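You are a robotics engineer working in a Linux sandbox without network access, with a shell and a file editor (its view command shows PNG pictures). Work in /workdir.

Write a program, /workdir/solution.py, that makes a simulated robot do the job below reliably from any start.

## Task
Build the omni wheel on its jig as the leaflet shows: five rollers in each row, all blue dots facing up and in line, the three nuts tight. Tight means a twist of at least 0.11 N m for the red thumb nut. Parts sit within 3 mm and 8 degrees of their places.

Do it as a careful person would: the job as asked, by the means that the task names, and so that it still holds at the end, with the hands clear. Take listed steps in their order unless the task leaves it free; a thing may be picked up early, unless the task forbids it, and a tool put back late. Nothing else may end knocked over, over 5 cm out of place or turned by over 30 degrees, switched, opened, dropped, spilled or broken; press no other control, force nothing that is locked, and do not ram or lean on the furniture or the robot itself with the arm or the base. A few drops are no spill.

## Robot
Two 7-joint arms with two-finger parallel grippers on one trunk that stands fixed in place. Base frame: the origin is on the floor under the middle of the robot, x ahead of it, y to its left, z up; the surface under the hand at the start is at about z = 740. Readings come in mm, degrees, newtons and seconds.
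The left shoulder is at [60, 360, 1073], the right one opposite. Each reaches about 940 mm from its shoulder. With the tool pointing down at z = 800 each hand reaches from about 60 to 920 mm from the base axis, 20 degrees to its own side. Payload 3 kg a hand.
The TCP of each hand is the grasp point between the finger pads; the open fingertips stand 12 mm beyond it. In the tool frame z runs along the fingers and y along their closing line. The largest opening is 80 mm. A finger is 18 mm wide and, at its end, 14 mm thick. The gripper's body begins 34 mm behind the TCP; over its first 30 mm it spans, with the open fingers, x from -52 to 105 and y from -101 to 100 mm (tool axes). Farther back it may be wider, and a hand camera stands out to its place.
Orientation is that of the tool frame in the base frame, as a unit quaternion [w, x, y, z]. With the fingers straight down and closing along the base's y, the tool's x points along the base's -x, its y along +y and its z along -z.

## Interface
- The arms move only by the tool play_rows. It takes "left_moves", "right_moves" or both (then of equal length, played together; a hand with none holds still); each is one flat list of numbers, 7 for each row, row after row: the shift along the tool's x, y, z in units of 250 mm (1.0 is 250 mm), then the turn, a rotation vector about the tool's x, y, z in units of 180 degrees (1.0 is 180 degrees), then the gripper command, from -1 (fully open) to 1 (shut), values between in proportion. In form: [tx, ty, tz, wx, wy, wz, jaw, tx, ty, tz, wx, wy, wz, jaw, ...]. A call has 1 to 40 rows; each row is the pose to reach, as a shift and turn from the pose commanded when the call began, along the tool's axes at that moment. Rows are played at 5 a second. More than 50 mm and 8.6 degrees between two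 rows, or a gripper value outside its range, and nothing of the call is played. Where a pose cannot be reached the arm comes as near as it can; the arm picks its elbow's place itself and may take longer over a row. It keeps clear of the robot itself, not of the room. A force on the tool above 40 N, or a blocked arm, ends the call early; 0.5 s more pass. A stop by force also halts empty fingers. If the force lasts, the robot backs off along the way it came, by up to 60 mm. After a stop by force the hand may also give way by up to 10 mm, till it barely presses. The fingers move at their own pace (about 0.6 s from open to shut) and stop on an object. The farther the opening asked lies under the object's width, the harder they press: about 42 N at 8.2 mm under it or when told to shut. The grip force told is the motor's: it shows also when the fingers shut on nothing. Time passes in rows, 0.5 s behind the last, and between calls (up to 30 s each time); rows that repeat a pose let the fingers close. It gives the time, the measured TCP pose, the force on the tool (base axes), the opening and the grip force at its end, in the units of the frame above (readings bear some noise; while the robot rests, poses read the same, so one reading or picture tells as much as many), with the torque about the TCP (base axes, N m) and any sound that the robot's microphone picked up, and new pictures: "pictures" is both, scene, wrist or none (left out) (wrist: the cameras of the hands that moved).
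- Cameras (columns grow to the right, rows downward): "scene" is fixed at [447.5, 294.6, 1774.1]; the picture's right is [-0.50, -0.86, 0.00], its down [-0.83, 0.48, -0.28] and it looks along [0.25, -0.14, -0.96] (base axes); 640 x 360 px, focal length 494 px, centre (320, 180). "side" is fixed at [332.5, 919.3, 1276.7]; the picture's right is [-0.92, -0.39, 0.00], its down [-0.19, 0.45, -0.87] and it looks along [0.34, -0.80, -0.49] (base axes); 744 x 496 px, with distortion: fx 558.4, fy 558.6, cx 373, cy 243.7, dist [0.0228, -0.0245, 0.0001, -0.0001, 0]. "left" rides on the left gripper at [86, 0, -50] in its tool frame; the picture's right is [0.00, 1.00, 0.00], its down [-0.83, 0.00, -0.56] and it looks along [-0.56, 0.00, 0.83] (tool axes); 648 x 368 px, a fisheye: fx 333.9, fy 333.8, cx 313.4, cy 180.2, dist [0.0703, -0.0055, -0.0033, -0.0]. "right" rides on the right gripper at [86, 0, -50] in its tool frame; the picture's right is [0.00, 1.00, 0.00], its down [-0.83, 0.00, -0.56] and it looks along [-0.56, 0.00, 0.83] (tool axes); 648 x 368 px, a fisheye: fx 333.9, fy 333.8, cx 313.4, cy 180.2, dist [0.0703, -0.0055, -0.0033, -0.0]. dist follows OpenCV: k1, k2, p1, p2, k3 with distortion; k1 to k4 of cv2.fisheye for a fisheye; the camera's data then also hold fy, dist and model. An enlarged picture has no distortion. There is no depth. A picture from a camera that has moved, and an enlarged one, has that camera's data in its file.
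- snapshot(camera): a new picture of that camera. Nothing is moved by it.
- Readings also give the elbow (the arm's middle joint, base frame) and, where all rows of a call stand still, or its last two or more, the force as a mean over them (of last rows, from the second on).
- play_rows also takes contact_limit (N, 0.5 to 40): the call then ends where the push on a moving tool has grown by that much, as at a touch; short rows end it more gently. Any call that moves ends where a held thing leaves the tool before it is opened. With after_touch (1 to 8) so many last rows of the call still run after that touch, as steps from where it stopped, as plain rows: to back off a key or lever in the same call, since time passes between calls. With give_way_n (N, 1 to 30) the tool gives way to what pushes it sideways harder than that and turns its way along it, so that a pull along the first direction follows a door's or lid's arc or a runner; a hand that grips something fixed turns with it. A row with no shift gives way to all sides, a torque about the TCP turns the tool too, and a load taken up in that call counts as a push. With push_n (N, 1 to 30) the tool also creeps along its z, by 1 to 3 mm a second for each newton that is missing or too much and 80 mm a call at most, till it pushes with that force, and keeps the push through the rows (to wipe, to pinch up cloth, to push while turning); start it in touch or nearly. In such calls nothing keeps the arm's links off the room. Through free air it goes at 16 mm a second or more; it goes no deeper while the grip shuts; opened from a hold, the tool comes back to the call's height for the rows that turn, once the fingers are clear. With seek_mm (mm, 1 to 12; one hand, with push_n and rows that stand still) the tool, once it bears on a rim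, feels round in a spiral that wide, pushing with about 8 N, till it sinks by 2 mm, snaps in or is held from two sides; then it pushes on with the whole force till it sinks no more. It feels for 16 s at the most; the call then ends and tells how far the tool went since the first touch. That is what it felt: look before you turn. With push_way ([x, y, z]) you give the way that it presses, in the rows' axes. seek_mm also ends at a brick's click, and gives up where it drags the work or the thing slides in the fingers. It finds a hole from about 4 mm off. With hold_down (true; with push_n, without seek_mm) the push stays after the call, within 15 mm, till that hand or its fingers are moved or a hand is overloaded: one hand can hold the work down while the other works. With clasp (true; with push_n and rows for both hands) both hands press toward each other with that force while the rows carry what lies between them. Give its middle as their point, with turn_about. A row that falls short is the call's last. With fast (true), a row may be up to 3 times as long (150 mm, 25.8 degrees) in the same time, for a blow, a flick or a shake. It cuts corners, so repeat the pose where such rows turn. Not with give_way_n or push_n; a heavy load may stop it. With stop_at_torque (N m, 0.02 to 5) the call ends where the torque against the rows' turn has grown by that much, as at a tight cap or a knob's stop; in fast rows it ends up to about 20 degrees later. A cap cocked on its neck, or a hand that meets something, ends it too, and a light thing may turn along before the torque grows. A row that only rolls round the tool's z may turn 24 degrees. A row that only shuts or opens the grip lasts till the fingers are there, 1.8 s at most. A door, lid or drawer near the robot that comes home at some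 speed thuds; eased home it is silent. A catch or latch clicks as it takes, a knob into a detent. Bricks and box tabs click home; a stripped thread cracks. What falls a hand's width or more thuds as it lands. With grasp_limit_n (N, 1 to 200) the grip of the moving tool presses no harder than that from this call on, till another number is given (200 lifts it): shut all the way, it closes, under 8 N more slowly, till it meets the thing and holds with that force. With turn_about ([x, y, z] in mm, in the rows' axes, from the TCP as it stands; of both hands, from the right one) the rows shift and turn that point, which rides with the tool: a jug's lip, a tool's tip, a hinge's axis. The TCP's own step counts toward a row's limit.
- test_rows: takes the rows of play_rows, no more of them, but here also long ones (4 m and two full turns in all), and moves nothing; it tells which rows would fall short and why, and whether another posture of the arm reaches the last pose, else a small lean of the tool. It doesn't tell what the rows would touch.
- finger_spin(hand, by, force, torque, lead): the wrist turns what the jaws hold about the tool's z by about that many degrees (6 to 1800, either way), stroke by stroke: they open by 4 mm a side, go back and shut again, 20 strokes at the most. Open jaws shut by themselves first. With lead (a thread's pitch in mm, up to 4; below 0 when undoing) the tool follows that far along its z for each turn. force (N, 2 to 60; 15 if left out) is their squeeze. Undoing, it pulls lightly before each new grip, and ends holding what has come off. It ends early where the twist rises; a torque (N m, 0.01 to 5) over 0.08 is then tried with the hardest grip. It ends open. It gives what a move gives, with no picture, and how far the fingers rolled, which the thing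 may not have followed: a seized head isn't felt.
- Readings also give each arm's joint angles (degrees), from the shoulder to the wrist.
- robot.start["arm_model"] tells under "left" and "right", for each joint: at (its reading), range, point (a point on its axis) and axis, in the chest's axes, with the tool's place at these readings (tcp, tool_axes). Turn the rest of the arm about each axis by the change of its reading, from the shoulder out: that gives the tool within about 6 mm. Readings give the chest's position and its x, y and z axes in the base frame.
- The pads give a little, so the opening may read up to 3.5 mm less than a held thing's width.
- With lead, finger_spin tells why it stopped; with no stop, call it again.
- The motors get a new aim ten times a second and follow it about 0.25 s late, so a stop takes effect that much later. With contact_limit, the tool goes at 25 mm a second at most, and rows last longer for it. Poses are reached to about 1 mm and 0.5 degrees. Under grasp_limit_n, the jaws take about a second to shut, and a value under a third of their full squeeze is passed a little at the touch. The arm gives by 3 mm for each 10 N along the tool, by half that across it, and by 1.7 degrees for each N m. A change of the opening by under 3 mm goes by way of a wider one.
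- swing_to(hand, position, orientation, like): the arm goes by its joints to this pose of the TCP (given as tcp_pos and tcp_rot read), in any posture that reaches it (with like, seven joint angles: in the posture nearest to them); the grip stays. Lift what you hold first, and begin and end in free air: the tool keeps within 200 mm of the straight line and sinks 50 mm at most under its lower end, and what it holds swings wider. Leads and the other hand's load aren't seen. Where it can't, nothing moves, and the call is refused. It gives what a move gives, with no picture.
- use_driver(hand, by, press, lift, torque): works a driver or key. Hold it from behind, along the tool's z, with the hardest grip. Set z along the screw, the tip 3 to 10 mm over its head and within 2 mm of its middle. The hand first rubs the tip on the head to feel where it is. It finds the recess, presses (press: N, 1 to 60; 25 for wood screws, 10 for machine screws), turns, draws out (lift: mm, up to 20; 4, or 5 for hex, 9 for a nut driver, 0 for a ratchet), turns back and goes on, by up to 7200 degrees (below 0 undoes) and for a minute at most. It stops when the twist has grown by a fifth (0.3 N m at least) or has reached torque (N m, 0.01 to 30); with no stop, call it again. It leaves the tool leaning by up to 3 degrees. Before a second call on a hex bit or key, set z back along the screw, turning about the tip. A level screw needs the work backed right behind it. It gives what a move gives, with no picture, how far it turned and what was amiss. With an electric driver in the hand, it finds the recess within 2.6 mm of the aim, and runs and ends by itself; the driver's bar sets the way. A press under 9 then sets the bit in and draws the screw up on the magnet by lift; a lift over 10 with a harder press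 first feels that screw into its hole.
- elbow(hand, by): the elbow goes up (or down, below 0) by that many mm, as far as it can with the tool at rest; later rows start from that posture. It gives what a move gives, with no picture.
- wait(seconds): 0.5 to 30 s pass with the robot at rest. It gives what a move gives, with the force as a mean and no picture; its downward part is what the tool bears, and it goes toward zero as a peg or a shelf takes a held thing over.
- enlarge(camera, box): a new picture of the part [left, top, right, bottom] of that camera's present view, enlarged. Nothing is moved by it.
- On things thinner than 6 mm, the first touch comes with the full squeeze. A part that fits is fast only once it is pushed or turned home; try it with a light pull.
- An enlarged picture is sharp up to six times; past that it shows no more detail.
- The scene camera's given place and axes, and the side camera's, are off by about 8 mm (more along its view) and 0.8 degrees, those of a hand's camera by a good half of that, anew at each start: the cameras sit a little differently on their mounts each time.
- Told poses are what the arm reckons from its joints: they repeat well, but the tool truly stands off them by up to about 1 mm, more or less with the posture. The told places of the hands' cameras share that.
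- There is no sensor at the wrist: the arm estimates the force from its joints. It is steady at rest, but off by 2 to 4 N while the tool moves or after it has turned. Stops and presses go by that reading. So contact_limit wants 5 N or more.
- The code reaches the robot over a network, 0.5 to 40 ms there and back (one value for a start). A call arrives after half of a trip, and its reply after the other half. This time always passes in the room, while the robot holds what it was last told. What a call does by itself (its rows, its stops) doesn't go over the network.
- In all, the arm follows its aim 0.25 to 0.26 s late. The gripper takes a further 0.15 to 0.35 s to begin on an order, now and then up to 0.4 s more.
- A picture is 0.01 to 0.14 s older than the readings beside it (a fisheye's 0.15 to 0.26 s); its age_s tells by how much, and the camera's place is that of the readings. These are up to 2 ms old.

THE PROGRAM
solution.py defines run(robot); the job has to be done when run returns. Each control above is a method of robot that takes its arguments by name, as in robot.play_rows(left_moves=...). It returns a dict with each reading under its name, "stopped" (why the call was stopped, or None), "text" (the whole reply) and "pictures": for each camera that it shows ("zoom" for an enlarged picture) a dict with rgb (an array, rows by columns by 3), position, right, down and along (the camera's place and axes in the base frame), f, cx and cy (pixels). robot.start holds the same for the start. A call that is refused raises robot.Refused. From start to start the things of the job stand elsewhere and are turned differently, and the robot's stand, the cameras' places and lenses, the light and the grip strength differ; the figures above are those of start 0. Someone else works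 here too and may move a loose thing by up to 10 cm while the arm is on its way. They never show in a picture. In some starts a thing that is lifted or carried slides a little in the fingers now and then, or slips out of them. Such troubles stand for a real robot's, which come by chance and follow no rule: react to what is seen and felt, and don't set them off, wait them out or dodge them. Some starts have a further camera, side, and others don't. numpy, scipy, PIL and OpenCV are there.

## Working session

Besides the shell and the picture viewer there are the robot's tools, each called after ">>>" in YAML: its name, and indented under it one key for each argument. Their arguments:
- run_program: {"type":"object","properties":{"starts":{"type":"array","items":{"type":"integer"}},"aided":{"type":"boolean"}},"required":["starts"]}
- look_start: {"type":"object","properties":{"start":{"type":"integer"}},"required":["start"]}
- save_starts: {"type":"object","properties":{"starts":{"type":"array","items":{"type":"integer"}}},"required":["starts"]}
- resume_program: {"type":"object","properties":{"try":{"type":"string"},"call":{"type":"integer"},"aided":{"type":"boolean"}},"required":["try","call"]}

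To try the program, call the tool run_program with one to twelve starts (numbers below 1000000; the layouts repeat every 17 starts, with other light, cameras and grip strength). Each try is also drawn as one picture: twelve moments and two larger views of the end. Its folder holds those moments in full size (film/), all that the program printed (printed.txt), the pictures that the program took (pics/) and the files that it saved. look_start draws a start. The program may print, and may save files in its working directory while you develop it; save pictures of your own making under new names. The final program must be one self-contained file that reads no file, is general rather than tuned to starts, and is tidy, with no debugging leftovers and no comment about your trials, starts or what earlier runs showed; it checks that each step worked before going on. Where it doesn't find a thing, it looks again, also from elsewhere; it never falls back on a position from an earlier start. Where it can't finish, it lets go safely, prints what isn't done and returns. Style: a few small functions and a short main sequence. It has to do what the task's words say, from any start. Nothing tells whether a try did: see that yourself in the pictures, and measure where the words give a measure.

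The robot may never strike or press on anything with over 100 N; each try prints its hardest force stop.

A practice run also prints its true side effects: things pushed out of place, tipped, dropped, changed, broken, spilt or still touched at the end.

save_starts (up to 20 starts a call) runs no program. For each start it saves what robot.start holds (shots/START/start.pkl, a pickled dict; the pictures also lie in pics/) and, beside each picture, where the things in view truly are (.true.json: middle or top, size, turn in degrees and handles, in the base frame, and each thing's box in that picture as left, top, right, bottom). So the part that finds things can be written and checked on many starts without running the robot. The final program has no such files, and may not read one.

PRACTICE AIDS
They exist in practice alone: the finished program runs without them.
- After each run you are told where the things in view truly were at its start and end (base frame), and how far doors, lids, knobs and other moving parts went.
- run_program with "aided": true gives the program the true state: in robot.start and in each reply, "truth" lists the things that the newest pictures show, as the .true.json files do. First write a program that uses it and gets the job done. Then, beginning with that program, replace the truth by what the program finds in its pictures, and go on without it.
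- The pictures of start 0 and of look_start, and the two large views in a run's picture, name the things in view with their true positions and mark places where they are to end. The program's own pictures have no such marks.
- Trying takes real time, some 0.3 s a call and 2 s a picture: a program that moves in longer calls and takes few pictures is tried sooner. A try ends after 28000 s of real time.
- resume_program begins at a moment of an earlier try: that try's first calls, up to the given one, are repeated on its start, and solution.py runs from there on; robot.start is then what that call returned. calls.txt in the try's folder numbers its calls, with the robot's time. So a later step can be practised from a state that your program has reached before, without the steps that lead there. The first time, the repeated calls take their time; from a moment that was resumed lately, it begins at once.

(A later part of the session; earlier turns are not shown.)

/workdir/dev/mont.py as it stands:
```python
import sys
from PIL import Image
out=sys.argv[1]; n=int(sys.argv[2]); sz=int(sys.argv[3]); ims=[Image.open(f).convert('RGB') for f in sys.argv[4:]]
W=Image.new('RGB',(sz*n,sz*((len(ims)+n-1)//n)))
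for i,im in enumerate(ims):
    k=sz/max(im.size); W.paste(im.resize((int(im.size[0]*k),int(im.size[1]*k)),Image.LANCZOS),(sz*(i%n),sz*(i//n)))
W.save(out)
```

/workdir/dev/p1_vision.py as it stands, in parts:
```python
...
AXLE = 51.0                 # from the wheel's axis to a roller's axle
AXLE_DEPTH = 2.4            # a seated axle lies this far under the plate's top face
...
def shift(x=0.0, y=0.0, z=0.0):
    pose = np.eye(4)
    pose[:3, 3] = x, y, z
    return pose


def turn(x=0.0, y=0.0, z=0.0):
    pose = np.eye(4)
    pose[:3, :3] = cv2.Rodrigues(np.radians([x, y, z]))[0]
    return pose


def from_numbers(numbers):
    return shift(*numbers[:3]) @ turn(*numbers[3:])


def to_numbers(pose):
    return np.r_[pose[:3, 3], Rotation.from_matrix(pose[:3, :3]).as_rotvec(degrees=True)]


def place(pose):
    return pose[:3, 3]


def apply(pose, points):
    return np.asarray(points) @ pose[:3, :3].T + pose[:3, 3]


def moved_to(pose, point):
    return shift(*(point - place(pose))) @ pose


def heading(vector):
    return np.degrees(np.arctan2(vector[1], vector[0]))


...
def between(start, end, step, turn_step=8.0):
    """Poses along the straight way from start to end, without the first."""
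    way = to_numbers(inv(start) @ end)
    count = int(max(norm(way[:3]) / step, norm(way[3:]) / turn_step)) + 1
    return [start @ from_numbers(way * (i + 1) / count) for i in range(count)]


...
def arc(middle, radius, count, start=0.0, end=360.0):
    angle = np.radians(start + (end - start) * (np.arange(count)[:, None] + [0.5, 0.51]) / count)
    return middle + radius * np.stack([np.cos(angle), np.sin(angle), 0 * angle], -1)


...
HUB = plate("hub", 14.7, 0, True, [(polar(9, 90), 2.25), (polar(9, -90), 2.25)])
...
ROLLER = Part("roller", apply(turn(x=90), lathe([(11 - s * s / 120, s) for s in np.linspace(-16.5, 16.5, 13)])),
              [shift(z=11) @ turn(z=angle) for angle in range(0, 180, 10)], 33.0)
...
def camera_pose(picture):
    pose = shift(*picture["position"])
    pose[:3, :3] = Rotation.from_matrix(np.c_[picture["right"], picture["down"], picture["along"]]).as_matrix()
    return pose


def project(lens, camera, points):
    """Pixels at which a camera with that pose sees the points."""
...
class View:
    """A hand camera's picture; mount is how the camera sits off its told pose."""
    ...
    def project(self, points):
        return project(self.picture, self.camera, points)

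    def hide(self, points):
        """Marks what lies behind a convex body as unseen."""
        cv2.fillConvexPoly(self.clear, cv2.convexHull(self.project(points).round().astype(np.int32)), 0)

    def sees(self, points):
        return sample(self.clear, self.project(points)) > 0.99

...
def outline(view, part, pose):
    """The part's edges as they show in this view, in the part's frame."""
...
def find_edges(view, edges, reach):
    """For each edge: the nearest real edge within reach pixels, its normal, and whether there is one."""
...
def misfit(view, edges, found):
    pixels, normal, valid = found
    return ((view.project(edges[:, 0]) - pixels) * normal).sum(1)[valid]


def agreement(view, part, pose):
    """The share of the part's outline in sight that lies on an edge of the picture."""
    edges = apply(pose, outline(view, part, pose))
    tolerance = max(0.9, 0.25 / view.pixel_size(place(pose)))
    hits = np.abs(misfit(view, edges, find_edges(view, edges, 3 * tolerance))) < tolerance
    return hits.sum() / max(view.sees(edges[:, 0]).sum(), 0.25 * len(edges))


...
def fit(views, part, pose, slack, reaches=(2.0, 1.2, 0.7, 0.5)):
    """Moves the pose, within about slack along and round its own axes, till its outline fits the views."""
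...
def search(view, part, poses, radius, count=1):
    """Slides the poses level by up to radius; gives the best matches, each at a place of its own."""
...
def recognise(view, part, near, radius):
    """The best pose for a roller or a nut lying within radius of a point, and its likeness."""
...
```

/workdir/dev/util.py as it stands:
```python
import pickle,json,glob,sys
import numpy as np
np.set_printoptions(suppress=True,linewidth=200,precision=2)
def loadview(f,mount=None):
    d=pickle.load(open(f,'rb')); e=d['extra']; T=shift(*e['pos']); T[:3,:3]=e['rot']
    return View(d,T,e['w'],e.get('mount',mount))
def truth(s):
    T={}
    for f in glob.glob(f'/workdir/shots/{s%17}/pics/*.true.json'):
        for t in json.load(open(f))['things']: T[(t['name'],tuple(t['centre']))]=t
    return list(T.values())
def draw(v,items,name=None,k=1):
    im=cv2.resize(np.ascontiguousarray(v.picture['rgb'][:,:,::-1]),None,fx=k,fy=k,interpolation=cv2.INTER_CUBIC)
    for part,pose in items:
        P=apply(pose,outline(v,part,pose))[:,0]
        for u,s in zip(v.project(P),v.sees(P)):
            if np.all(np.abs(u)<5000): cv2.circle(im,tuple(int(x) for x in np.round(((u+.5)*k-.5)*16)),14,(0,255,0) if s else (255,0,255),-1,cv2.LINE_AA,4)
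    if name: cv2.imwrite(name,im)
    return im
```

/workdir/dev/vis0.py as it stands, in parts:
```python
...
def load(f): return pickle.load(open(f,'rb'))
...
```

View /workdir/start0/pics/000_right.png

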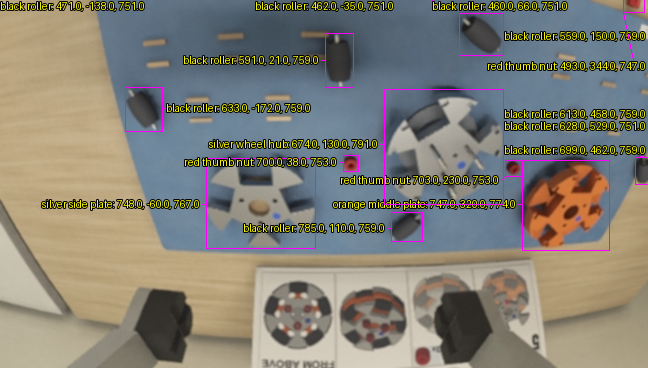

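View /workdir/start0/pics/000_side.png

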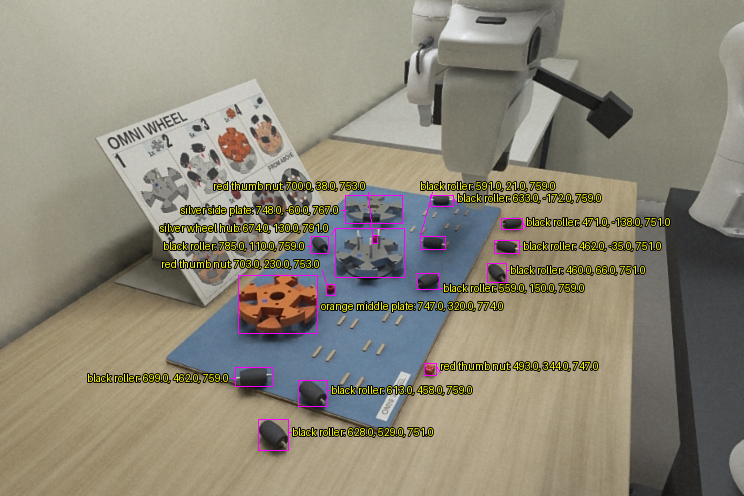

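```bash
cd /workdir && python3 -c "
import pickle,json
for s in (0,3,7):
    d=pickle.load(open(f'shots/{s}/start.pkl','rb'))
    print([k for k in d if k not in('pictures','text','arm_model')])
    print(d['chest position'],d['chest axes'],d['left_tcp_pos'],d['right_tcp_pos'])
    if s==0: print(json.dumps(d['arm_model'])[:2500])
    print(d['arm_model']['left']['joints'][1] if 'joints' in d['arm_model']['left'] else '')
"; cat shots/0/pics/000_right.true.json | head -50; cat dev/e3.py; cat dev/g3.py
```

```text
['stopped', 't', 'left_tcp_pos', 'left_tcp_rot', 'left_force', 'left_torque', 'left_gripper_width', 'left_gripper_force', 'left_joint angles', 'left_elbow', 'right_tcp_pos', 'right_tcp_rot', 'right_force', 'right_torque', 'right_gripper_width', 'right_gripper_force', 'right_joint angles', 'right_elbow', 'chest position', 'chest axes']
[0.0, -0.2, 1072.9] [[1.0, 0.0, 0.0], [0.0, 1.0, 0.0], [0.0, 0.0, 1.0]] [426.4, 427.3, 1076.6] [607.9, -0.1, 1004.7]
{"left": {"at": [-8.82, -31.51, -1.44, 148.68, -0.92, 62.81, -9.74], "range": [[-164.0, 164.0], [-99.0, 99.0], [-164.0, 164.0], [6.0, 174.0], [-164.0, 164.0], [-33.0, 179.0], [-209.0, 119.0]], "point": [[60.0, 360.0, 0.0], [60.0, 360.0, 0.0], [-103.2, 334.7, 269.4], [-34.0, 347.5, 312.5], [339.7, 412.4, 210.5], [339.7, 412.4, 210.5], [426.4, 427.2, 103.5]], "axis": [[0.0, 0.0, -1.0], [-0.1534, 0.9882, 0.0], [0.5164, 0.0802, -0.8526], [-0.1745, 0.9846, -0.0131], [-0.877, -0.1493, 0.4567], [-0.1673, 0.9859, 0.0011], [0.0, -0.0011, 1.0]], "slides": [false, false, false, false, false, false, false], "tcp": [426.4, 427.3, 3.5], "tool_axes": [[-1.0, 0.0018, 0.0], [0.0018, 1.0, 0.0011], [0.0, 0.0011, -1.0]]}, "right": {"at": [29.42, 22.01, 4.41, 98.52, -1.93, 59.51, 34.51], "range": [[-164.0, 164.0], [-99.0, 99.0], [-164.0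, 164.0], [6.0, 174.0], [-164.0, 164.0], [-33.0, 179.0], [-209.0, 119.0]], "point": [[60.0, -360.0, 0.0], [60.0, -360.0, 0.0], [163.1, -301.8, 293.0], [226.4, -258.8, 262.2], [535.3, -50.0, 138.6], [535.3, -50.0, 138.6], [607.9, -0.2, 31.7]], "axis": [[0.0, 0.0, 1.0], [-0.4913, 0.871, 0.0], [0.3264, 0.1841, 0.9272], [-0.5519, 0.8334, 0.0288], [0.7105, 0.4881, -0.5068], [-0.5663, 0.8242, -0.0002], [0.0006, 0.0002, -1.0]], "slides": [false, false, false, false, false, false, false], "tcp": [608.0, -0.1, -68.3], "tool_axes": [[-1.0, 0.0002, -0.0006], [0.0002, 1.0, 0.0002], [0.0006, 0.0002, -1.0]]}}

['stopped', 't', 'left_tcp_pos', 'left_tcp_rot', 'left_force', 'left_torque', 'left_gripper_width', 'left_gripper_force', 'left_joint angles', 'left_elbow', 'right_tcp_pos', 'right_tcp_rot', 'right_force', 'right_torque', 'right_gripper_width', 'right_gripper_force', 'right_joint angles', 'right_elbow', 'chest position', 'chest axes']
[-0.2, 0.1, 1073.0] [[1.0, 0.0004, 0.0], [-0.0004, 1.0, 0.0], [0.0, 0.0, 1.0]] [623.8, 299.6, 1046.0] [595.2, -153.8, 1016.9]

['stopped', 't', 'left_tcp_pos', 'left_tcp_rot', 'left_force', 'left_torque', 'left_gripper_width', 'left_gripper_force', 'left_joint angles', 'left_elbow', 'right_tcp_pos', 'right_tcp_rot', 'right_force', 'right_torque', 'right_gripper_width', 'right_gripper_force', 'right_joint angles', 'right_elbow', 'chest position', 'chest axes']
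[0.1, 0.0, 1073.0] [[1.0, 0.0004, 0.0], [-0.0004, 1.0, 0.0], [0.0, 0.0, 1.0]] [560.5, 394.7, 1095.8] [407.6, -49.4, 1062.2]

{"time_s": 0.0, "things": [{"name": "orange middle plate", "centre": [747.0, 320.0, 774.0], "size": [121.0, 121.0, 24.0], "yaw": -90.0, "tilt": 0, "foot_top_z": [762.0, 785.0], "box": [522, 160, 609, 250]}, {"name": "silver side plate", "centre": [748.0, -60.0, 767.0], "size": [121.0, 118.0, 9.0], "yaw": -90.0, "tilt": 0, "foot_top_z": [762.0, 771.0], "box": [206, 158, 315, 248]}, {"name": "black roller", "centre": [462.0, -35.0, 751.0], "size": [48.0, 22.0, 22.0], "yaw": 173.0, "tilt": 0, "foot_top_z": [740.0, 762.0], "box": [255, -119, 288, -61]}, {"name": "black roller", "centre": [699.0, 462.0, 759.0], "size": [48.0, 22.0, 22.0], "yaw": 32.0, "tilt": 0, "foot_top_z": [748.0, 770.0], "box": [635, 157, 651, 184]}, {"name": "black roller", "centre": [628.0, 529.0, 751.0], "size": [48.0, 22.0, 22.0], "yaw": -22.0, "tilt": 0, "foot_top_z": [740.0, 762.0], "box": [670, 109, 695, 143]}, {"name": "black roller", "centre": [559.0, 150.0, 759.0], "size": [48.0, 22.0, 22.0], "yaw": -120.0, "tilt": 0, "foot_top_z": [748.0, 770.0], "box": [459, 13, 503, 55]}, {"name": "black roller", "centre": [613.0, 458.0, 759.0], "size": [48.0, 22.0, 22.0], "yaw": -23.0, "tilt": 0, "foot_top_z": [748.0, 770.0], "box": [651, 95, 680, 134]}, {"name": "black roller", "centre": [471.0, -138.0, 751.0], "size": [48.0, 22.0, 22.0], "yaw": -138.0, "tilt": 135, "foot_top_z": [735.0, 767.0], "box": [123, -93, 181, -38]}, {"name": "black roller", "centre": [460.0, 66.0, 751.0], "size": [48.0, 22.0, 22.0], "yaw": 129.0, "tilt": 0, "foot_top_z": [740.0, 762.0], "box": [369, -114, 428, -65]}, {"name": "black roller", "centre": [633.0, -172.0, 759.0], "size": [48.0, 22.0, 22.0], "yaw":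 -156.0, "tilt": 0, "foot_top_z": [748.0, 770.0], "box": [125, 87, 162, 131]}, {"name": "black roller", "centre": [785.0, 110.0, 759.0], "size": [48.0, 22.0, 22.0], "yaw": 143.0, "tilt": 0, "foot_top_z": [748.0, 770.0], "box": [391, 212, 422, 241]}, {"name": "black roller", "centre": [591.0, 21.0, 759.0], "size": [48.0, 22.0, 22.0], "yaw": 6.0, "tilt": 0, "foot_top_z": [748.0, 770.0], "box": [325, 33, 353, 87]}, {"name": "red thumb nut", "centre": [493.0, 344.0, 747.0], "size": [14.0, 14.0, 11.0], "yaw": -92.0, "tilt": 90, "foot_top_z": [737.0, 756.0], "box": [623, -8, 644, 12]}, {"name": "red thumb nut", "centre": [700.0, 38.0, 753.0], "size": [14.0, 14.0, 11.0], "yaw": 10.0, "tilt": 0, "foot_top_z": [748.0, 759.0], "box": [343, 155, 358, 171]}, {"name": "red thumb nut", "centre": [703.0, 230.0, 753.0], "size": [14.0, 14.0, 11.0], "yaw": 94.0, "tilt": 0, "foot_top_z": [748.0, 759.0], "box": [505, 160, 521, 176]}, {"name": "silver wheel hub", "centre": [674.0, 130.0, 791.0], "size": [121.0, 118.0, 54.0], "yaw": -90.0, "tilt": 0, "foot_top_z": [764.0, 818.0], "box": [384, 89, 503, 204]}]}def run(robot):
    R=Arm(robot,'right'); L=Arm(robot,'left')
    hub=np.array([t['centre'] for t in robot.start['truth'] if 'hub' in t['name']][0])+[1,0,-12]
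    R.go([450,-330,1000],down()); L.go([450,330,1000],down())
    for A,sg in ((L,1),(R,-1)):
        A.go([450,sg*150,900],down(0,25),hold=2)
        for w in (70,33,14):
            A.go(w=w,hold=5); A.show('w')
            zoomat(A,A.pos,{70:150,33:105,14:75}[w],f'{A.n}_fing{w}')
        i=0
        for yaw,pitch,d in ((0,0,200),(-70,0,200),(-140,0,200),(0,0,260),(70,0,200),(0,20,200),(0,-25,200),(-60*sg,-20,260),(0,0,200)):
            yaw=yaw*sg if abs(yaw)!=60 else yaw
            view(A,hub,d,yaw,pitch); A.show()
            if i==0: zoomat(A,hub,120,f'{A.n}_early')
            A.last=robot.wait(seconds=1); A.show('  waited')
            zoomat(A,hub,120,f'{A.n}_hub{i}'); i+=1
        tgt=A.p+[5,3,-4]; TR=A.R
        A.go(tgt); A.show('fine')
        for k in range(4):
            A.go(A.p+(tgt-A.pos),TR@A.rot.T@A.R,hold=1); print('fine',(A.pos-tgt).round(2),Rot.from_matrix(A.rot@TR.T).as_rotvec(degrees=True).round(2))
        for k in range(5):
            A.go(A.p+[.2,.2,.2],hold=1); print('step',(A.pos-tgt).round(2),Rot.from_matrix(A.rot@TR.T).as_rotvec(degrees=True).round(2),A.force)
        for k in range(5):
            A.go(A.p-[.2,.2,.2],hold=1); print('step',(A.pos-tgt).round(2),Rot.from_matrix(A.rot@TR.T).as_rotvec(degrees=True).round(2),A.force)
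        for k in range(4):
            A.go(A.p-[0,0,5],step=2,hold=1); print('down',(A.pos-tgt).round(2),Rot.from_matrix(A.rot@TR.T).as_rotvec(degrees=True).round(2),A.force)
        A.go([450,330*sg,1000],down())
import sys; sys.path.insert(0,'dev')
from g1 import *
np.set_printoptions(suppress=True,linewidth=200)
g=np.array([60.35,17.65,30.08,51,2.25,24.75,21,2.75,21.55,60,4.42,11.87])
P,T=model(g,'hub')
W=lambda x,P:Rot.from_rotvec(np.radians(x[3:])).apply(P)+x[:3]
def fit6(v,c0):
    best=None
    d=(c0-v.p)/np.linalg.norm(c0-v.p)
    # coarse
    gm=np.linalg.norm(np.stack(np.gradient(v.img,axis=(0,1))),axis=(0,3)); gm=cv2.GaussianBlur(np.minimum(gm,8),(0,0),2)
    C=[c0+dd*d+a*v.R[:,0]+b*v.R[:,1] for dd in np.arange(-12,13,3) for a in np.arange(-10,11,1.) for b in np.arange(-10,11,1.)]
    uv=v.proj(P[None,::2]+np.array(C)[:,None]).astype(np.float32)
    sc=cv2.remap(gm,uv[...,0],uv[...,1],cv2.INTER_LINEAR).sum(1)
    x=np.r_[C[sc.argmax()],0,0,0]
    for rng in (6,4,3,2,2):
        uv=v.proj(W(x,P)); t=v.proj(W(x,P+.1*T))-uv; t/=np.linalg.norm(t,axis=1)[:,None]; nn=np.c_[-t[:,1],t[:,0]]
        e,ok=edges(v,uv,nn,rng)
        f=lambda x:np.r_[((v.proj(W(x,P))-e)*nn).sum(1)[ok],x[3:]*.1]
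        x=least_squares(f,x,loss='cauchy',f_scale=rng/5).x
    return x,(np.abs(f(x))<.7).sum()/len(P)
HE={}
for st,hub in ((1,[675,30,779]),(5,[675,-20,779])):
  for arm in ('left','right'):
    vs=[V(load(f'runs/005_start{st}/{arm}_{n}.pkl')) for n in [f'hub{i}' for i in range(9)]+['early']]
    for v in vs: v.x,v.sc=fit6(v,np.array(hub,float))
    def f(z):
        out=[]
        for v in vs:
            v.fix(z[:6]); D=v.R@v.R0.T
            c=D@(v.x[:3]-v.p0)+v.p; r=(Rot.from_matrix(D)*Rot.from_rotvec(np.radians(v.x[3:]))).as_rotvec(degrees=True)
            out+=list(c-z[6:9])+list((r-[0,0,z[9]])*3)
        return np.array(out)
    z=least_squares(f,np.zeros(10)).x; print(st,arm,z.round(2)); print(np.c_[f(z).reshape(-1,6)/[1,1,1,3,3,3],[v.sc for v in vs]].round(2))
    HE[st,arm]=z[:6]
pickle.dump(HE,open('/tmp/HE.pkl','wb'))
```

```bash
cd /workdir && python3 - <<'E'
exec(open('/workdir/dev/p1_vision.py').read()); exec(open('/workdir/dev/util.py').read())
for s in range(17):
    T=truth(s)
    hub=[t for t in T if 'hub' in t['name']][0]
    print(s,'hub',hub['centre'][:2],'R',' '.join(f"({t['centre'][0]:.0f},{t['centre'][1]:.0f})" for t in T if 'roller' in t['name']),'N',' '.join(f"({t['centre'][0]:.0f},{t['centre'][1]:.0f},{t['tilt']:.0f})" for t in T if 'nut' in t['name']))
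E
```

```text
0 hub [674.0, 130.0] R (462,-35) (699,462) (628,529) (559,150) (613,458) (471,-138) (460,66) (633,-172) (785,110) (591,21) N (493,344,90) (700,38,0) (703,230,0)
1 hub [674.0, 30.0] R (387,152) (841,204) (747,334) (452,34) (697,339) (508,196) (510,-165) (542,-246) (792,71) (409,-174) N (445,141,0) (644,114,0) (828,-2,0)
2 hub [674.0, 30.0] R (640,358) (483,313) (509,236) (824,19) (467,101) (559,-67) (452,-72) (480,-257) (581,-356) (711,-287) N (820,150,0) (749,90,0) (750,-27,0)
3 hub [724.0, 30.0] R (587,-109) (559,168) (659,346) (512,107) (763,344) (521,36) (477,-81) (728,-70) (844,20) (601,-182) N (804,-57,0) (652,62,0) (591,-335,0)
4 hub [674.0, -70.0] R (664,326) (508,-111) (539,114) (706,220) (510,253) (460,42) (465,-343) (605,-185) (839,-151) (774,-169) N (792,-109,0) (717,-168,0) (654,-192,0)
5 hub [674.0, -20.0] R (640,242) (511,126) (582,222) (642,393) (473,155) (624,87) (464,-60) (458,-128) (786,-21) (572,-371) N (715,338,0) (431,236,0) (523,-263,0)
6 hub [674.0, 80.0] R (566,56) (522,-18) (451,270) (801,73) (527,385) (488,188) (683,180) (648,-19) (428,-146) (513,110) N (594,6,0) (532,-84,0) (580,102,0)
7 hub [674.0, 30.0] R (401,142) (587,269) (467,94) (797,97) (578,353) (516,-195) (650,-65) (538,-77) (617,-317) (788,-59) N (631,135,0) (726,-204,0) (695,172,0)
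8 hub [674.0, 80.0] R (603,462) (641,293) (509,144) (450,229) (532,328) (810,128) (576,-159) (596,-291) (515,100) (796,45) N (510,405,0) (759,139,0) (662,348,0)
9 hub [674.0, -170.0] R (537,-105) (638,44) (453,-93) (528,-1) (464,142) (459,-307) (543,-388) (464,-256) (584,-485) (784,-217) N (785,-110,0) (511,111,0) (618,-296,0)
10 hub [674.0, -70.0] R (483,-21) (450,-81) (458,44) (572,16) (529,301) (510,-338) (739,-380) (507,-276) (607,-289) (721,-474) N (768,17,0) (599,110,0) (666,-218,0)
11 hub [674.0, 30.0] R (614,139) (506,369) (522,71) (701,336) (474,187) (814,-32) (516,-225) (626,-257) (615,-104) (464,-90) N (700,85,0) (472,232,0) (793,87,0)
12 hub [674.0, -70.0] R (524,173) (454,-24) (517,-18) (567,92) (740,318) (732,-380) (509,-128) (477,-209) (620,-356) (778,-129) N (524,-304,0) (604,182,0) (521,-362,0)
13 hub [674.0, -70.0] R (511,-135) (573,-33) (554,38) (817,-9) (529,145) (658,-392) (428,61) (594,-232) (552,-437) (789,-156) N (822,148,0) (495,-365,0) (469,-267,0)
14 hub [674.0, 80.0] R (474,-103) (508,290) (493,348) (694,384) (763,172) (544,19) (835,79) (726,-243) (630,-233) (621,-130) N (786,-23,0) (540,-198,0) (617,-24,0)
15 hub [674.0, -70.0] R (534,10) (478,316) (507,-66) (438,102) (527,108) (790,-104) (563,-442) (473,-173) (545,-244) (406,-243) N (699,246,0) (821,51,0) (492,-362,0)
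16 hub [674.0, -20.0] R (471,320) (517,128) (460,215) (646,289) (559,350) (458,-195) (578,-328) (471,-50) (688,-324) (614,-241) N (554,-57,0) (540,-267,0) (812,-71,0)
```

```bash
cd /workdir && cat > dev/p2_hand.py <<'E'


# ---------------------------------------------------------------- the hands

class Setback(Exception):
    """A step that didn't work."""


def down(yaw=0.0, pitch=0.0):
    """Fingers down; at yaw 0 the camera is on the robot's side, and pitch lifts it over the fingers."""
    return turn(z=yaw) @ turn(y=180 + pitch)


class Hand:
    """One arm with its gripper and its camera."""

    def __init__(self, robot, name):
        self.robot, self.name, self.reading = robot, name, robot.start
        self.side = 1 if name == "left" else -1
        self.shoulder = np.add(robot.start["chest position"], robot.start["arm_model"][name]["point"][0])
        self.lens = robot.snapshot(camera=name)["pictures"][name]
        self.eye = inv(self.pose()) @ camera_pose(self.lens)
        self.aim, self.opening = self.pose(), 80.0
        self.mount = None           # how the camera sits off its told pose
        self.load = None            # the held thing, with its pose in the tool's frame

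    def read(self, what):
        return np.array(self.reading[f"{self.name}_{what}"])

    def pose(self):
        pose = shift(*self.read("tcp_pos"))
        pose[:3, :3] = Rotation.from_quat(np.roll(self.read("tcp_rot"), -1)).as_matrix()
        return pose

    def twist(self, pose):
        """How far the wrist is rolled from where the camera faces away from the shoulder."""
        return (heading(pose[:3, 1]) - 90 - heading(place(pose) - self.shoulder) + 180) % 360 - 180

    def stretch(self, pose):
        """Distance from the shoulder to the wrist."""
        x, y, z = apply(inv(pose), self.shoulder)
        return np.hypot(np.hypot(x, y) - 88, z + 207)

    def rows(self, poses):
        numbers = [[*to_numbers(inv(self.aim) @ pose) / np.repeat([250, 180], 3), 1 - self.opening / 40]
                   for pose in poses]
        return {f"{self.name}_moves": np.ravel(numbers).tolist()}

    def play(self, poses, **options):
        """Moves through the poses, and tells whether the hand got to the last."""
        for first in range(0, len(poses), 40):
            batch = poses[first:first + 40]
            self.reading = self.robot.play_rows(**self.rows(batch), **options)
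            miss = to_numbers(inv(batch[-1]) @ self.pose())
            if self.reading["stopped"] or norm(miss[:3]) > 3 or norm(miss[3:]) > 1.5:
                self.aim = self.pose()
                return False
            self.aim = batch[-1]
        return True

    def move(self, pose, step=30.0, **options):
        return self.play(between(self.aim, pose, step) + [pose], **options)

    def set_fingers(self, opening, **options):
        self.opening = opening
        self.play([self.aim] * 4, **options)
        return float(self.read("gripper_width"))

    def settle(self, pose, tolerance=0.3):
        """Brings the measured pose, and not just the commanded one, to that pose."""
        for _ in range(5):
            miss = to_numbers(inv(self.pose()) @ pose)
            if norm(miss[:3]) < tolerance and norm(miss[3:]) < 0.6:
                break
            self.play([self.aim @ from_numbers(0.7 * miss)] * 2)

    def view(self, picture):
        return View(picture, camera_pose(picture) @ inv(self.eye), float(self.read("gripper_width")), self.mount)

    def look_round(self):
        return self.view(self.robot.snapshot(camera=self.name)["pictures"][self.name])

    def look_at(self, point, radius):
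        """An enlarged picture of what lies within radius of a point."""
        camera = self.pose() @ self.eye @ (np.eye(4) if self.mount is None else self.mount)
        pixels = project(self.lens, camera, point + arc(np.zeros(3), radius, 12)[:, 0] @ camera[:3, :3].T)
        size = np.array(self.lens["rgb"].shape[1::-1])
        low = np.clip(pixels.min(0), 0, size - 60)
        box = np.r_[low, np.clip(pixels.max(0), low + 60, size)].astype(int).tolist()
        return self.view(self.robot.enlarge(camera=self.name, box=box)["pictures"]["zoom"])

    def viewpoint(self, point, distance, attitude):
        """The pose with that attitude from which the camera looks straight at the point."""
        return shift(*point) @ attitude @ shift(*-apply(self.eye, [0, 0, distance]))
E
cat > dev/x_common.py <<'E'

import pickle
np.set_printoptions(suppress=True,linewidth=200,precision=2)
def extra(r):
    return [l for l in r['text'].split('\n') if not l.startswith(('left_','right_','chest','t:'))]
def keep(name,v,items=(),mount=None):
    d=dict(v.picture); d['extra']=dict(pos=place(v.tool),rot=v.tool[:3,:3],w=v.opening,mount=inv(v.told)@v.camera,items=[(p.name,q) for p,q in items])
    pickle.dump(d,open(name+'.pkl','wb'))
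    im=np.ascontiguousarray(v.picture['rgb'][:,:,::-1])
    for part,pose in items:
        P=apply(pose,outline(v,part,pose))[:,0]
        for u,s in zip(v.project(P),v.sees(P)):
            if np.all(np.abs(u)<5000): cv2.circle(im,tuple(int(x) for x in np.round(u*16)),14,(0,255,0) if s else (255,0,255),-1,cv2.LINE_AA,4)
    cv2.imwrite(name+'.png',im)
def show(h,tag=''):
    print(tag,h.name,'t',h.reading['t'],'aim',place(h.aim),'err',to_numbers(inv(h.aim)@h.pose()),'F',h.read('force'),'T',h.read('torque'),'w',h.read('gripper_width'),h.read('gripper_force'),h.reading['stopped'] or '',[l for l in extra(h.reading) if l.strip()])
def calibrate0(hand,hub):
    views,found=[],[]
    face=heading(place(hub)-hand.shoulder)
    for yaw,pitch in ((-80,25),(-80,-10),(0,0),(80,-10),(80,25)):
        pose=hand.viewpoint(place(hub),220,down(face+yaw,pitch))
        hand.move(pose); hand.play([pose]*2); show(hand,'cal'); print(hand.read('joint angles'))
        v=hand.look_at(place(hub),85)
        p=fit([v],HUB,search(v,HUB,[hub],20)[0],[9,9,9,1,1,3],(4,2.5,1.5,0.8))
        e=apply(p,HUB.edges); views.append(v); found.append(find_edges(v,e,3))
        print(to_numbers(p),agreement(v,HUB,p)); keep(f'cal_{hand.name}{len(views)}',v,[(HUB,p)])
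    def res(n):
        out=[]
        for v,f in zip(views,found):
            v.camera=v.told@from_numbers(n[:6])
            out.append(misfit(v,apply(hub@from_numbers(n[6:]),HUB.edges),f))
        return np.concatenate(out+[n[9:11]*30])
    r=least_squares(res,np.zeros(12),loss='soft_l1',f_scale=0.5); n=r.x
    print('mount',n[:6].round(3).tolist(),'hub',to_numbers(hub@from_numbers(n[6:])).round(3).tolist(),np.median(np.abs(r.fun)))
    hand.mount=from_numbers(n[:6])
    return hub@from_numbers(n[6:])
E
cat > dev/x1.py <<'E'
def run(robot):
    R=Hand(robot,'right'); L=Hand(robot,'left')
    print(R.eye, robot.start['pictures']['right']['right'])
    L.move(shift(330,420,1020)@down())
    hub=calibrate0(R,shift(675,130,778.6))
    for k,(x,y,z,yaw,pk) in enumerate(((591,21,759,6,3),(633,-172,759,-156,2),(462,-35,751,173,4))):
        rol=shift(x,y,z)@turn(z=yaw-90)
        def grasp(rol):
            a=heading(rol[:3,1])-90
            return min((shift(*place(rol))@down(a+f)@shift(z=-15) for f in (0,180)),key=lambda p:abs(R.twist(p)))
        g=grasp(rol); R.opening=62
        R.move(moved_to(g,np.r_[g[:2,3],900])); R.move(shift(z=60)@g); R.play([R.aim]*2)
        v=R.look_at(place(rol),40); m,rol=recognise(v,ROLLER,place(rol),8); keep(f'r{k}_pre',v,[(ROLLER,rol)]); print('roller',m,to_numbers(rol))
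        g=grasp(rol); R.opening=50
        R.move(shift(z=15)@g); R.settle(shift(z=15)@g); R.move(shift(z=-15)@R.aim,5,contact_limit=8); show(R,'down')
        v=R.look_at(place(rol),35); p=fit([v],ROLLER,rol,[3,3,3,3,.01,5]); keep(f'r{k}_at',v,[(ROLLER,p)]); print('at',to_numbers(p),place(inv(v.tool)@p))
        R.set_fingers(0,grasp_limit_n=[20,200,10][k]); show(R,'shut')
        v=R.look_at(place(rol),35); p=fit([v],ROLLER,rol,[3,3,3,3,.01,5]); keep(f'r{k}_shut',v,[(ROLLER,p)]); held=inv(v.tool)@p; print('held',place(held),held[:3,1])
        R.move(shift(z=80)@R.aim,15); show(R,'lift')
        seat=hub@turn(z=72*pk)@shift(AXLE,0,-AXLE_DEPTH)
        g=grasp(seat)
        R.move(shift(z=60)@g); R.move(shift(z=25)@g); R.play([R.aim]*2); show(R,'hover')
        v=R.look_at(place(R.pose()@held),35); p=fit([v],ROLLER,v.tool@held,[3,3,3,3,.01,5]); keep(f'r{k}_held',v,[(ROLLER,p)]); held=inv(v.tool)@p; print('held',place(held),held[:3,1],agreement(v,ROLLER,p))
        v=R.look_at(place(hub),75); v.hide(apply(p,ROLLER.hull*1.1)); h=fit([v],HUB,hub,[1,1,1,.1,.1,.5]); keep(f'r{k}_hub',v,[(HUB,h)]); print('hub',to_numbers(h),agreement(v,HUB,h))
        seat=h@turn(z=72*pk)@shift(AXLE,0,-AXLE_DEPTH); g=grasp(seat); g=shift(*(place(seat)-place(g@held)))@g
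        R.move(shift(z=13)@g); R.settle(shift(z=13)@g); show(R,'above'); print(to_numbers(inv(g)@R.pose()))
        R.move(shift(z=-12.2)@R.aim,3,contact_limit=6); show(R,'in'); print(to_numbers(inv(g)@R.pose()))
        v=R.look_at(place(seat),35); keep(f'r{k}_in',v,[(ROLLER,v.tool@held)])
        R.set_fingers(42); show(R,'open')
        v=R.look_at(place(seat),35); keep(f'r{k}_open',v,[(ROLLER,seat)])
        R.move(shift(z=80)@R.aim,15); R.play([R.aim]*2)
        v=R.look_at(place(seat),45); p=fit([v],ROLLER,seat,[3,3,3,3,.01,5]); keep(f'r{k}_after',v,[(ROLLER,p)]); print('after',to_numbers(inv(seat)@p),agreement(v,ROLLER,p))
        R.move(shift(z=30)@R.aim)
E
cat dev/p1_vision.py dev/p2_hand.py dev/x_common.py dev/x1.py > solution.py
```

```text
(no output)
```

>>> run_program:
  starts: [0]
  aided: true

```text
start 0: the program ran to its end; ended at 123 s after 119 calls; force stops 0; side effects: none; picture: runs/007_start0/film.png
truly, at the start (base frame, mm): orange middle plate middle [747.0, 320.0, 774.0], turned -90.0 degrees; silver side plate middle [748.0, -60.0, 767.0], turned -90.0 degrees; black roller middle [462.0, -35.0, 751.0], turned 173.0 degrees; black roller middle [699.0, 462.0, 759.0], turned 32.0 degrees; black roller middle [628.0, 529.0, 751.0], turned -22.0 degrees; black roller middle [559.0, 150.0, 759.0], turned -120.0 degrees; black roller middle [613.0, 458.0, 759.0], turned -23.0 degrees; black roller middle [471.0, -138.0, 751.0], turned -138.0 degrees; black roller middle [460.0, 66.0, 751.0], turned 129.0 degrees; black roller middle [633.0, -172.0, 759.0], turned -156.0 degrees; black roller middle [785.0, 110.0, 759.0], turned 143.0 degrees; black roller middle [591.0, 21.0, 759.0], turned 6.0 degrees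; red thumb nut middle [493.0, 344.0, 747.0], turned -92.0 degrees; red thumb nut middle [700.0, 38.0, 753.0], turned 10.0 degrees; red thumb nut middle [703.0, 230.0, 753.0], turned 94.0 degrees; silver wheel hub middle [674.0, 130.0, 791.0], turned -90.0 degrees
truly, at the end (base frame, mm): orange middle plate middle [747.0, 320.0, 774.0], turned -90.0 degrees; silver side plate middle [748.0, -60.0, 767.0], turned -90.0 degrees; black roller middle [692.0, 82.0, 776.0], turned -161.0 degrees; black roller middle [697.0, 464.0, 759.0], turned 32.0 degrees; black roller middle [628.0, 529.0, 751.0], turned -22.0 degrees; black roller middle [557.0, 151.0, 759.0], turned -120.0 degrees; black roller middle [612.0, 455.0, 759.0], turned -23.0 degrees; black roller middle [471.0, -138.0, 751.0], turned -138.0 degrees; black roller middle [460.0, 66.0, 751.0], turned 129.0 degrees; black roller middle [704.0, -133.0, 759.0], turned 132.0 degrees; black roller middle [783.0, 108.0, 759.0], turned 143.0 degrees; black roller middle [635.0, 99.0, 776.0], turned -53.0 degrees; red thumb nut middle [493.0, 344.0, 747.0], turned -92.0 degrees; red thumb nut middle [700.0, 38.0, 753.0], turned 10.0 degrees; red thumb nut middle [703.0, 230.0, 753.0], turned 94.0 degrees; silver wheel hub middle [674.0, 130.0, 791.0], turned -89.0 degrees
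's z of: [50.0, -300.0]"]
[-0.18 -0.35 -1.02  0.14  0.44 -0.26]
open right t 83.0 aim [636.04 158.68 791.45] err [ 0.24  0.1  -0.15  0.21  0.41  0.32] F [ 0.4 -0.1  1.4] T [ 0.14 -0.1   0.  ] w 41.9 0.1  ["right joints allow a turn about the tool's z of: [50.0, -300.0]"]
after [ 2.22 -0.16  2.96  0.02 -0.   -3.67] 0.4
roller 1.0 [462.58 -36.99 753.82   0.03   0.03  83.18]
down right t 100.3 aim [463.41 -38.22 768.13] err [-1.06  1.44 -0.67 -0.37 -0.12  0.11] F [-1.4  0.7  1.1] T [-0.02 -0.18  0.03] w 50.0 0.1  ["right joints allow a turn about the tool's z of: [210.0, -210.0]"]
at [463.   -37.09 752.15  -0.14  -0.12  82.94] [ 0.19 -0.36 16.69]
shut right t 103.0 aim [463.41 -38.22 768.13] err [-1.06  1.44 -0.67 -0.37 -0.12  0.11] F [-0.5  0.1 -0.5] T [ 0.01 -0.07  0.01] w 33.5 7.3  ["right joints allow a turn about the tool's z of: [210.0, -210.0]"]
held [ 0.29 -0.26 16.62] [-0.01  1.   -0.  ]
lift right t 105.0 aim [463.41 -38.22 848.13] err [-0.63  1.69 -0.58 -0.37 -0.12  0.11] F [-1.5  0.9  0. ] T [-0.13 -0.24  0.07] w 33.5 6.7  ["right joints allow a turn about the tool's z of: [200.0, -200.0]"]
hover right t 109.5 aim [691.82  82.28 815.11] err [ 0.07  0.36  0.41 -0.07 -0.09  0.49] F [-0.3  1.  -0.3] T [-0.13 -0.13  0.1 ] w 33.5 6.2  ["right joints allow a turn about the tool's z of: [200.0, -150.0]"]
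held [ 0.41 -0.27 16.57] [ 0.    1.   -0.01] 1.0
hub [675.77 130.41 777.5    0.04  -0.06   0.6 ] 0.8192090395480226
above right t 115.2 aim [692.3   82.87 805.19] err [ 0.25  0.41  0.79 -0.11 -0.16  0.24] F [-0.4 -0.7 -0.5] T [-0.01 -0.15 -0.04] w 33.5 6.3  ["right joints allow a turn about the tool's z of: [200.0, -150.0]"]
[ -0.01  -0.36 -12.75  -0.07  -0.09   0.05]
in right t 116.8 aim [691.9  82.3 798. ] err [ 0.  0.  0. -0. -0.  0.] F [-0.1  0.4  1.1] T [-0.07  0.09  0.04] w 33.5 6.9 stopped in row 5 (right hand): the force on the tool changed by as much as was asked; the commanded pose now lies on the row's line, as far along as the tool got ["right joints allow a turn about the tool's z of: [200.0, -150.0]", "stopped in row 5 (right hand): the force on the tool changed by as much as was asked; the commanded pose now lies on the row's line, as far along as the tool got"]
[ 0.15 -0.2  -6.35 -0.23 -0.12  0.05]
open right t 118.5 aim [691.9  82.3 798. ] err [ 0.  0.  0. -0. -0.  0.] F [ 0.1  0.4 -0.2] T [-0.05  0.05  0.11] w 41.6 0.0  ["right joints allow a turn about the tool's z of: [200.0, -150.0]"]
after [ 2.53  0.85  4.57 -0.46  0.    1.28] 0.85
```

```bash
cd /workdir && sed -e 's/\["right joints allow[^"]*"/[/' runs/007_start0/printed.txt | cut -c1-330; cd runs/007_start0; python3 ../../dev/mont.py m.png 4 400 r0_pre.png r0_at.png r0_held.png r0_hub.png r0_in.png r0_open.png r0_after.png r1_pre.png r2_held.png r2_in.png r2_open.png r2_after.png
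```

```text
[[ -0.    -0.83  -0.56  85.8 ]
 [  1.    -0.    -0.     0.3 ]
 [ -0.    -0.56   0.83 -49.8 ]
 [  0.     0.     0.     1.  ]] [0. 1. 0.]
cal right t 4.5 aim [686.1 110.4 917.1] err [ 0.  0. -0. -0. -0.  0.] F [-0.6  2.  -0.5] T [-0.02  0.11 -0.03] w 79.9 0.0  ['right hand out of reach, approached as far as the arm can: row 1 (row 1: the arm is stretched; short by 7.0 mm and 2.0 degrees)', "right joints allow a turn about the tool's z of: [50.0, -280.0]"]
[27.1 70.5 13.5 29.9 10.2 87.2 71.3]
[678.96 128.58 779.99   0.14  -0.48  -0.17] 0.8939393939393939
cal right t 7.3 aim [629.44 169.88 901.87] err [ 0.1  -0.21 -0.96  0.02  0.31  0.04] F [-1.7  0.9  1. ] T [ 0.01 -0.05 -0.07] w 79.9 0.1  []
[ 42.1  54.1   4.9  60.6 -15.1  65.6  92.8]
[677.68 129.97 781.62   0.09  -0.57  -0.03] 0.9212121212121213
cal right t 11.2 aim [645.27 105.98 910.51] err [-0.83  0.52 -0.29  0.11  0.04  0.02] F [ 2.3 -2.  -0.7] T [ 0.06  0.04 -0.12] w 79.9 0.1  []
[ 23.8  48.4  21.6  72.4 -18.3  62.5   8.7]
[677.06 132.73 781.33   0.43  -0.15  -0.11] 0.9151515151515152
cal right t 15.1 aim [704.17  76.94 901.87] err [-0.03 -0.45 -0.53 -0.01 -0.14  0.03] F [ 3.3 -4.7 -0.6] T [0.07 0.05 0.04] w 79.9 0.0  []
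[ 11.4  60.2  36.7  59.7 -23.   67.  -77.5]
[674.03 131.98 781.44   0.21   0.34  -0.09] 0.9121212121212121
cal right t 17.6 aim [667.5 141.5 913.2] err [-0.  0.  0. -0. -0.  0.] F [ 4.8 -3.2  0.5] T [-0.07  0.08 -0.2 ] w 79.9 0.0  ['right hand out of reach, approached as far as the arm can: row 1 (row 1: the arm is stretched; short by 7.0 mm and 3.0 degrees)', "right joints allow a turn about the tool's z of: [190.0, -140.0]"]
[ 39.4  72.3  19.5  27.3 -39.   89.3 -68.6]
[673.41 133.56 780.51   0.07   0.15  -0.21] 0.8575757575757575
mount [-1.299, -3.162, 1.772, 0.259, 0.147, -0.637] hub [675.662, 130.651, 777.535, 0.053, -0.068, 0.472] 0.3571177134071017
roller 0.95 [592.47  19.09 762.03   0.21   0.25  97.04]
down right t 29.3 aim [592.37  19.56 776.11] err [ 0.87 -0.01 -1.1   0.06  0.17 -0.09] F [ 1.3  0.2 -0.4] T [ 0.    0.16 -0.12] w 50.0 0.0  []
at [592.55  18.78 760.07  -0.17  -0.17  96.45] [-0.04  0.42 17.11]
shut right t 31.8 aim [592.37  19.56 776.11] err [ 0.85  0.19 -0.89  0.06  0.17 -0.09] F [ 0.7  0.5 -0.1] T [-0.02  0.07 -0.09] w 32.9 19.8  []
held [ 0.17 -0.21 16.71] [ 0.01  1.   -0.01]
lift right t 33.8 aim [592.37  19.56 856.11] err [ 0.31  0.42 -0.99  0.06  0.17 -0.09] F [0.7 1.  0.1] T [-0.12  0.12 -0.11] w 32.9 20.1  []
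hover right t 38.1 aim [634.65 100.34 815.06] err [ 0.54 -0.64 -0.84  0.4  -0.11  0.22] F [-0.9  2.5 -0.3] T [-0.16  0.01 -0.1 ] w 32.9 20.0  []
held [ 0.14 -0.23 16.75] [ 0.02  1.   -0.01] 0.9838709677419355
hub [675.86 130.48 777.49   0.05  -0.07   0.5 ] 0.8977272727272727
above right t 43.8 aim [635.25 100.9  803.73] err [ 0.44 -0.67 -0.77  0.33 -0.01 -0.27] F [-2.3  2.2 -1. ] T [-0.08 -0.04 -0.09] w 32.9 20.2  []
[ -0.18  -0.53 -12.73   0.25  -0.04  -0.23]
in right t 45.2 aim [635.5 100.1 798.4] err [ 0.  0.  0. -0.  0. -0.] F [ 1.1 -0.5  3.2] T [-0.03  0.03 -0.01] w 32.9 20.2 stopped in row 5 (right hand): the force on the tool changed by as much as was asked; the commanded pose now lies on the row's line, as far along as the tool got [, "stopped in row 5 (right hand): the force 
[-0.34 -0.65 -6.63  0.29 -0.15 -0.23]
open right t 47.1 aim [635.5 100.1 798.4] err [0.   0.   0.   0.   0.   0.47] F [0.2 0.3 1.9] T [-0.1   0.04 -0.03] w 42.1 0.1  []
after [ 3.1  -0.1   5.09 -0.    0.    0.18] 0.9125
roller 0.0 [ 636.63 -173.12  759.45   -0.75   -0.07   10.84]
down right t 65.4 aim [ 638.01 -172.82  774.65] err [ 1.75 -0.05  0.04  0.12  0.33  0.28] F [ 0.9 -0.4  2.2] T [ 0.08  0.05 -0.01] w 50.0 0.1  []
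at [ 637.37 -173.3   760.73   -2.46   -0.21   13.41] [-1.04 -0.82 13.77]
shut right t 67.5 aim [ 638.01 -172.82  774.65] err [ 1.75 -0.05 -0.06  0.13  0.22  0.28] F [ 1.2 -0.2  1.5] T [0.07 0.07 0.02] w 0.0 31.7  []
held [-0.34 -0.5  15.15] [0.   1.   0.01]
lift right t 69.5 aim [ 638.01 -172.82  854.65] err [1.83 0.07 0.04 0.13 0.22 0.28] F [2.4 0.5 1.2] T [0.07 0.28 0.06] w 0.0 30.8  []
hover right t 74.8 aim [634.16 160.29 815.11] err [0.37 0.24 0.21 0.36 0.37 0.22] F [-0.5  1.4  1.3] T [ 0.05  0.02 -0.1 ] w 0.0 31.2  []
held [ 1.91 -0.52 15.44] [0.07 1.   0.02] 0.24074074074074073
hub [675.65 130.4  777.59   0.06  -0.11   0.58] 0.8563829787234043
above right t 79.5 aim [636.04 158.68 803.65] err [0.41 0.34 0.15 0.21 0.41 0.32] F [-0.8  1.5  0.6] T [-0.01  0.11 -0.05] w 0.0 30.4  []
[ -0.01  -0.1  -12.92   0.14   0.44  -0.26]
in right t 81.2 aim [636.04 158.68 791.45] err [ 0.24  0.1  -0.15  0.21  0.41  0.32] F [0.2 0.1 1.4] T [ 0.08 -0.12  0.01] w 0.0 31.4  []
[-0.18 -0.35 -1.02  0.14  0.44 -0.26]
open right t 83.0 aim [636.04 158.68 791.45] err [ 0.24  0.1  -0.15  0.21  0.41  0.32] F [ 0.4 -0.1  1.4] T [ 0.14 -0.1   0.  ] w 41.9 0.1  []
after [ 2.22 -0.16  2.96  0.02 -0.   -3.67] 0.4
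roller 1.0 [462.58 -36.99 753.82   0.03   0.03  83.18]
down right t 100.3 aim [463.41 -38.22 768.13] err [-1.06  1.44 -0.67 -0.37 -0.12  0.11] F [-1.4  0.7  1.1] T [-0.02 -0.18  0.03] w 50.0 0.1  []
at [463.   -37.09 752.15  -0.14  -0.12  82.94] [ 0.19 -0.36 16.69]
shut right t 103.0 aim [463.41 -38.22 768.13] err [-1.06  1.44 -0.67 -0.37 -0.12  0.11] F [-0.5  0.1 -0.5] T [ 0.01 -0.07  0.01] w 33.5 7.3  []
held [ 0.29 -0.26 16.62] [-0.01  1.   -0.  ]
lift right t 105.0 aim [463.41 -38.22 848.13] err [-0.63  1.69 -0.58 -0.37 -0.12  0.11] F [-1.5  0.9  0. ] T [-0.13 -0.24  0.07] w 33.5 6.7  []
hover right t 109.5 aim [691.82  82.28 815.11] err [ 0.07  0.36  0.41 -0.07 -0.09  0.49] F [-0.3  1.  -0.3] T [-0.13 -0.13  0.1 ] w 33.5 6.2  []
held [ 0.41 -0.27 16.57] [ 0.    1.   -0.01] 1.0
hub [675.77 130.41 777.5    0.04  -0.06   0.6 ] 0.8192090395480226
above right t 115.2 aim [692.3   82.87 805.19] err [ 0.25  0.41  0.79 -0.11 -0.16  0.24] F [-0.4 -0.7 -0.5] T [-0.01 -0.15 -0.04] w 33.5 6.3  []
[ -0.01  -0.36 -12.75  -0.07  -0.09   0.05]
in right t 116.8 aim [691.9  82.3 798. ] err [ 0.  0.  0. -0. -0.  0.] F [-0.1  0.4  1.1] T [-0.07  0.09  0.04] w 33.5 6.9 stopped in row 5 (right hand): the force on the tool changed by as much as was asked; the commanded pose now lies on the row's line, as far along as the tool got [, "stopped in row 5 (right hand): the force 
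[ 0.15 -0.2  -6.35 -0.23 -0.12  0.05]
open right t 118.5 aim [691.9  82.3 798. ] err [ 0.  0.  0. -0. -0.  0.] F [ 0.1  0.4 -0.2] T [-0.05  0.05  0.11] w 41.6 0.0  []
after [ 2.53  0.85  4.57 -0.46  0.    1.28] 0.85
```

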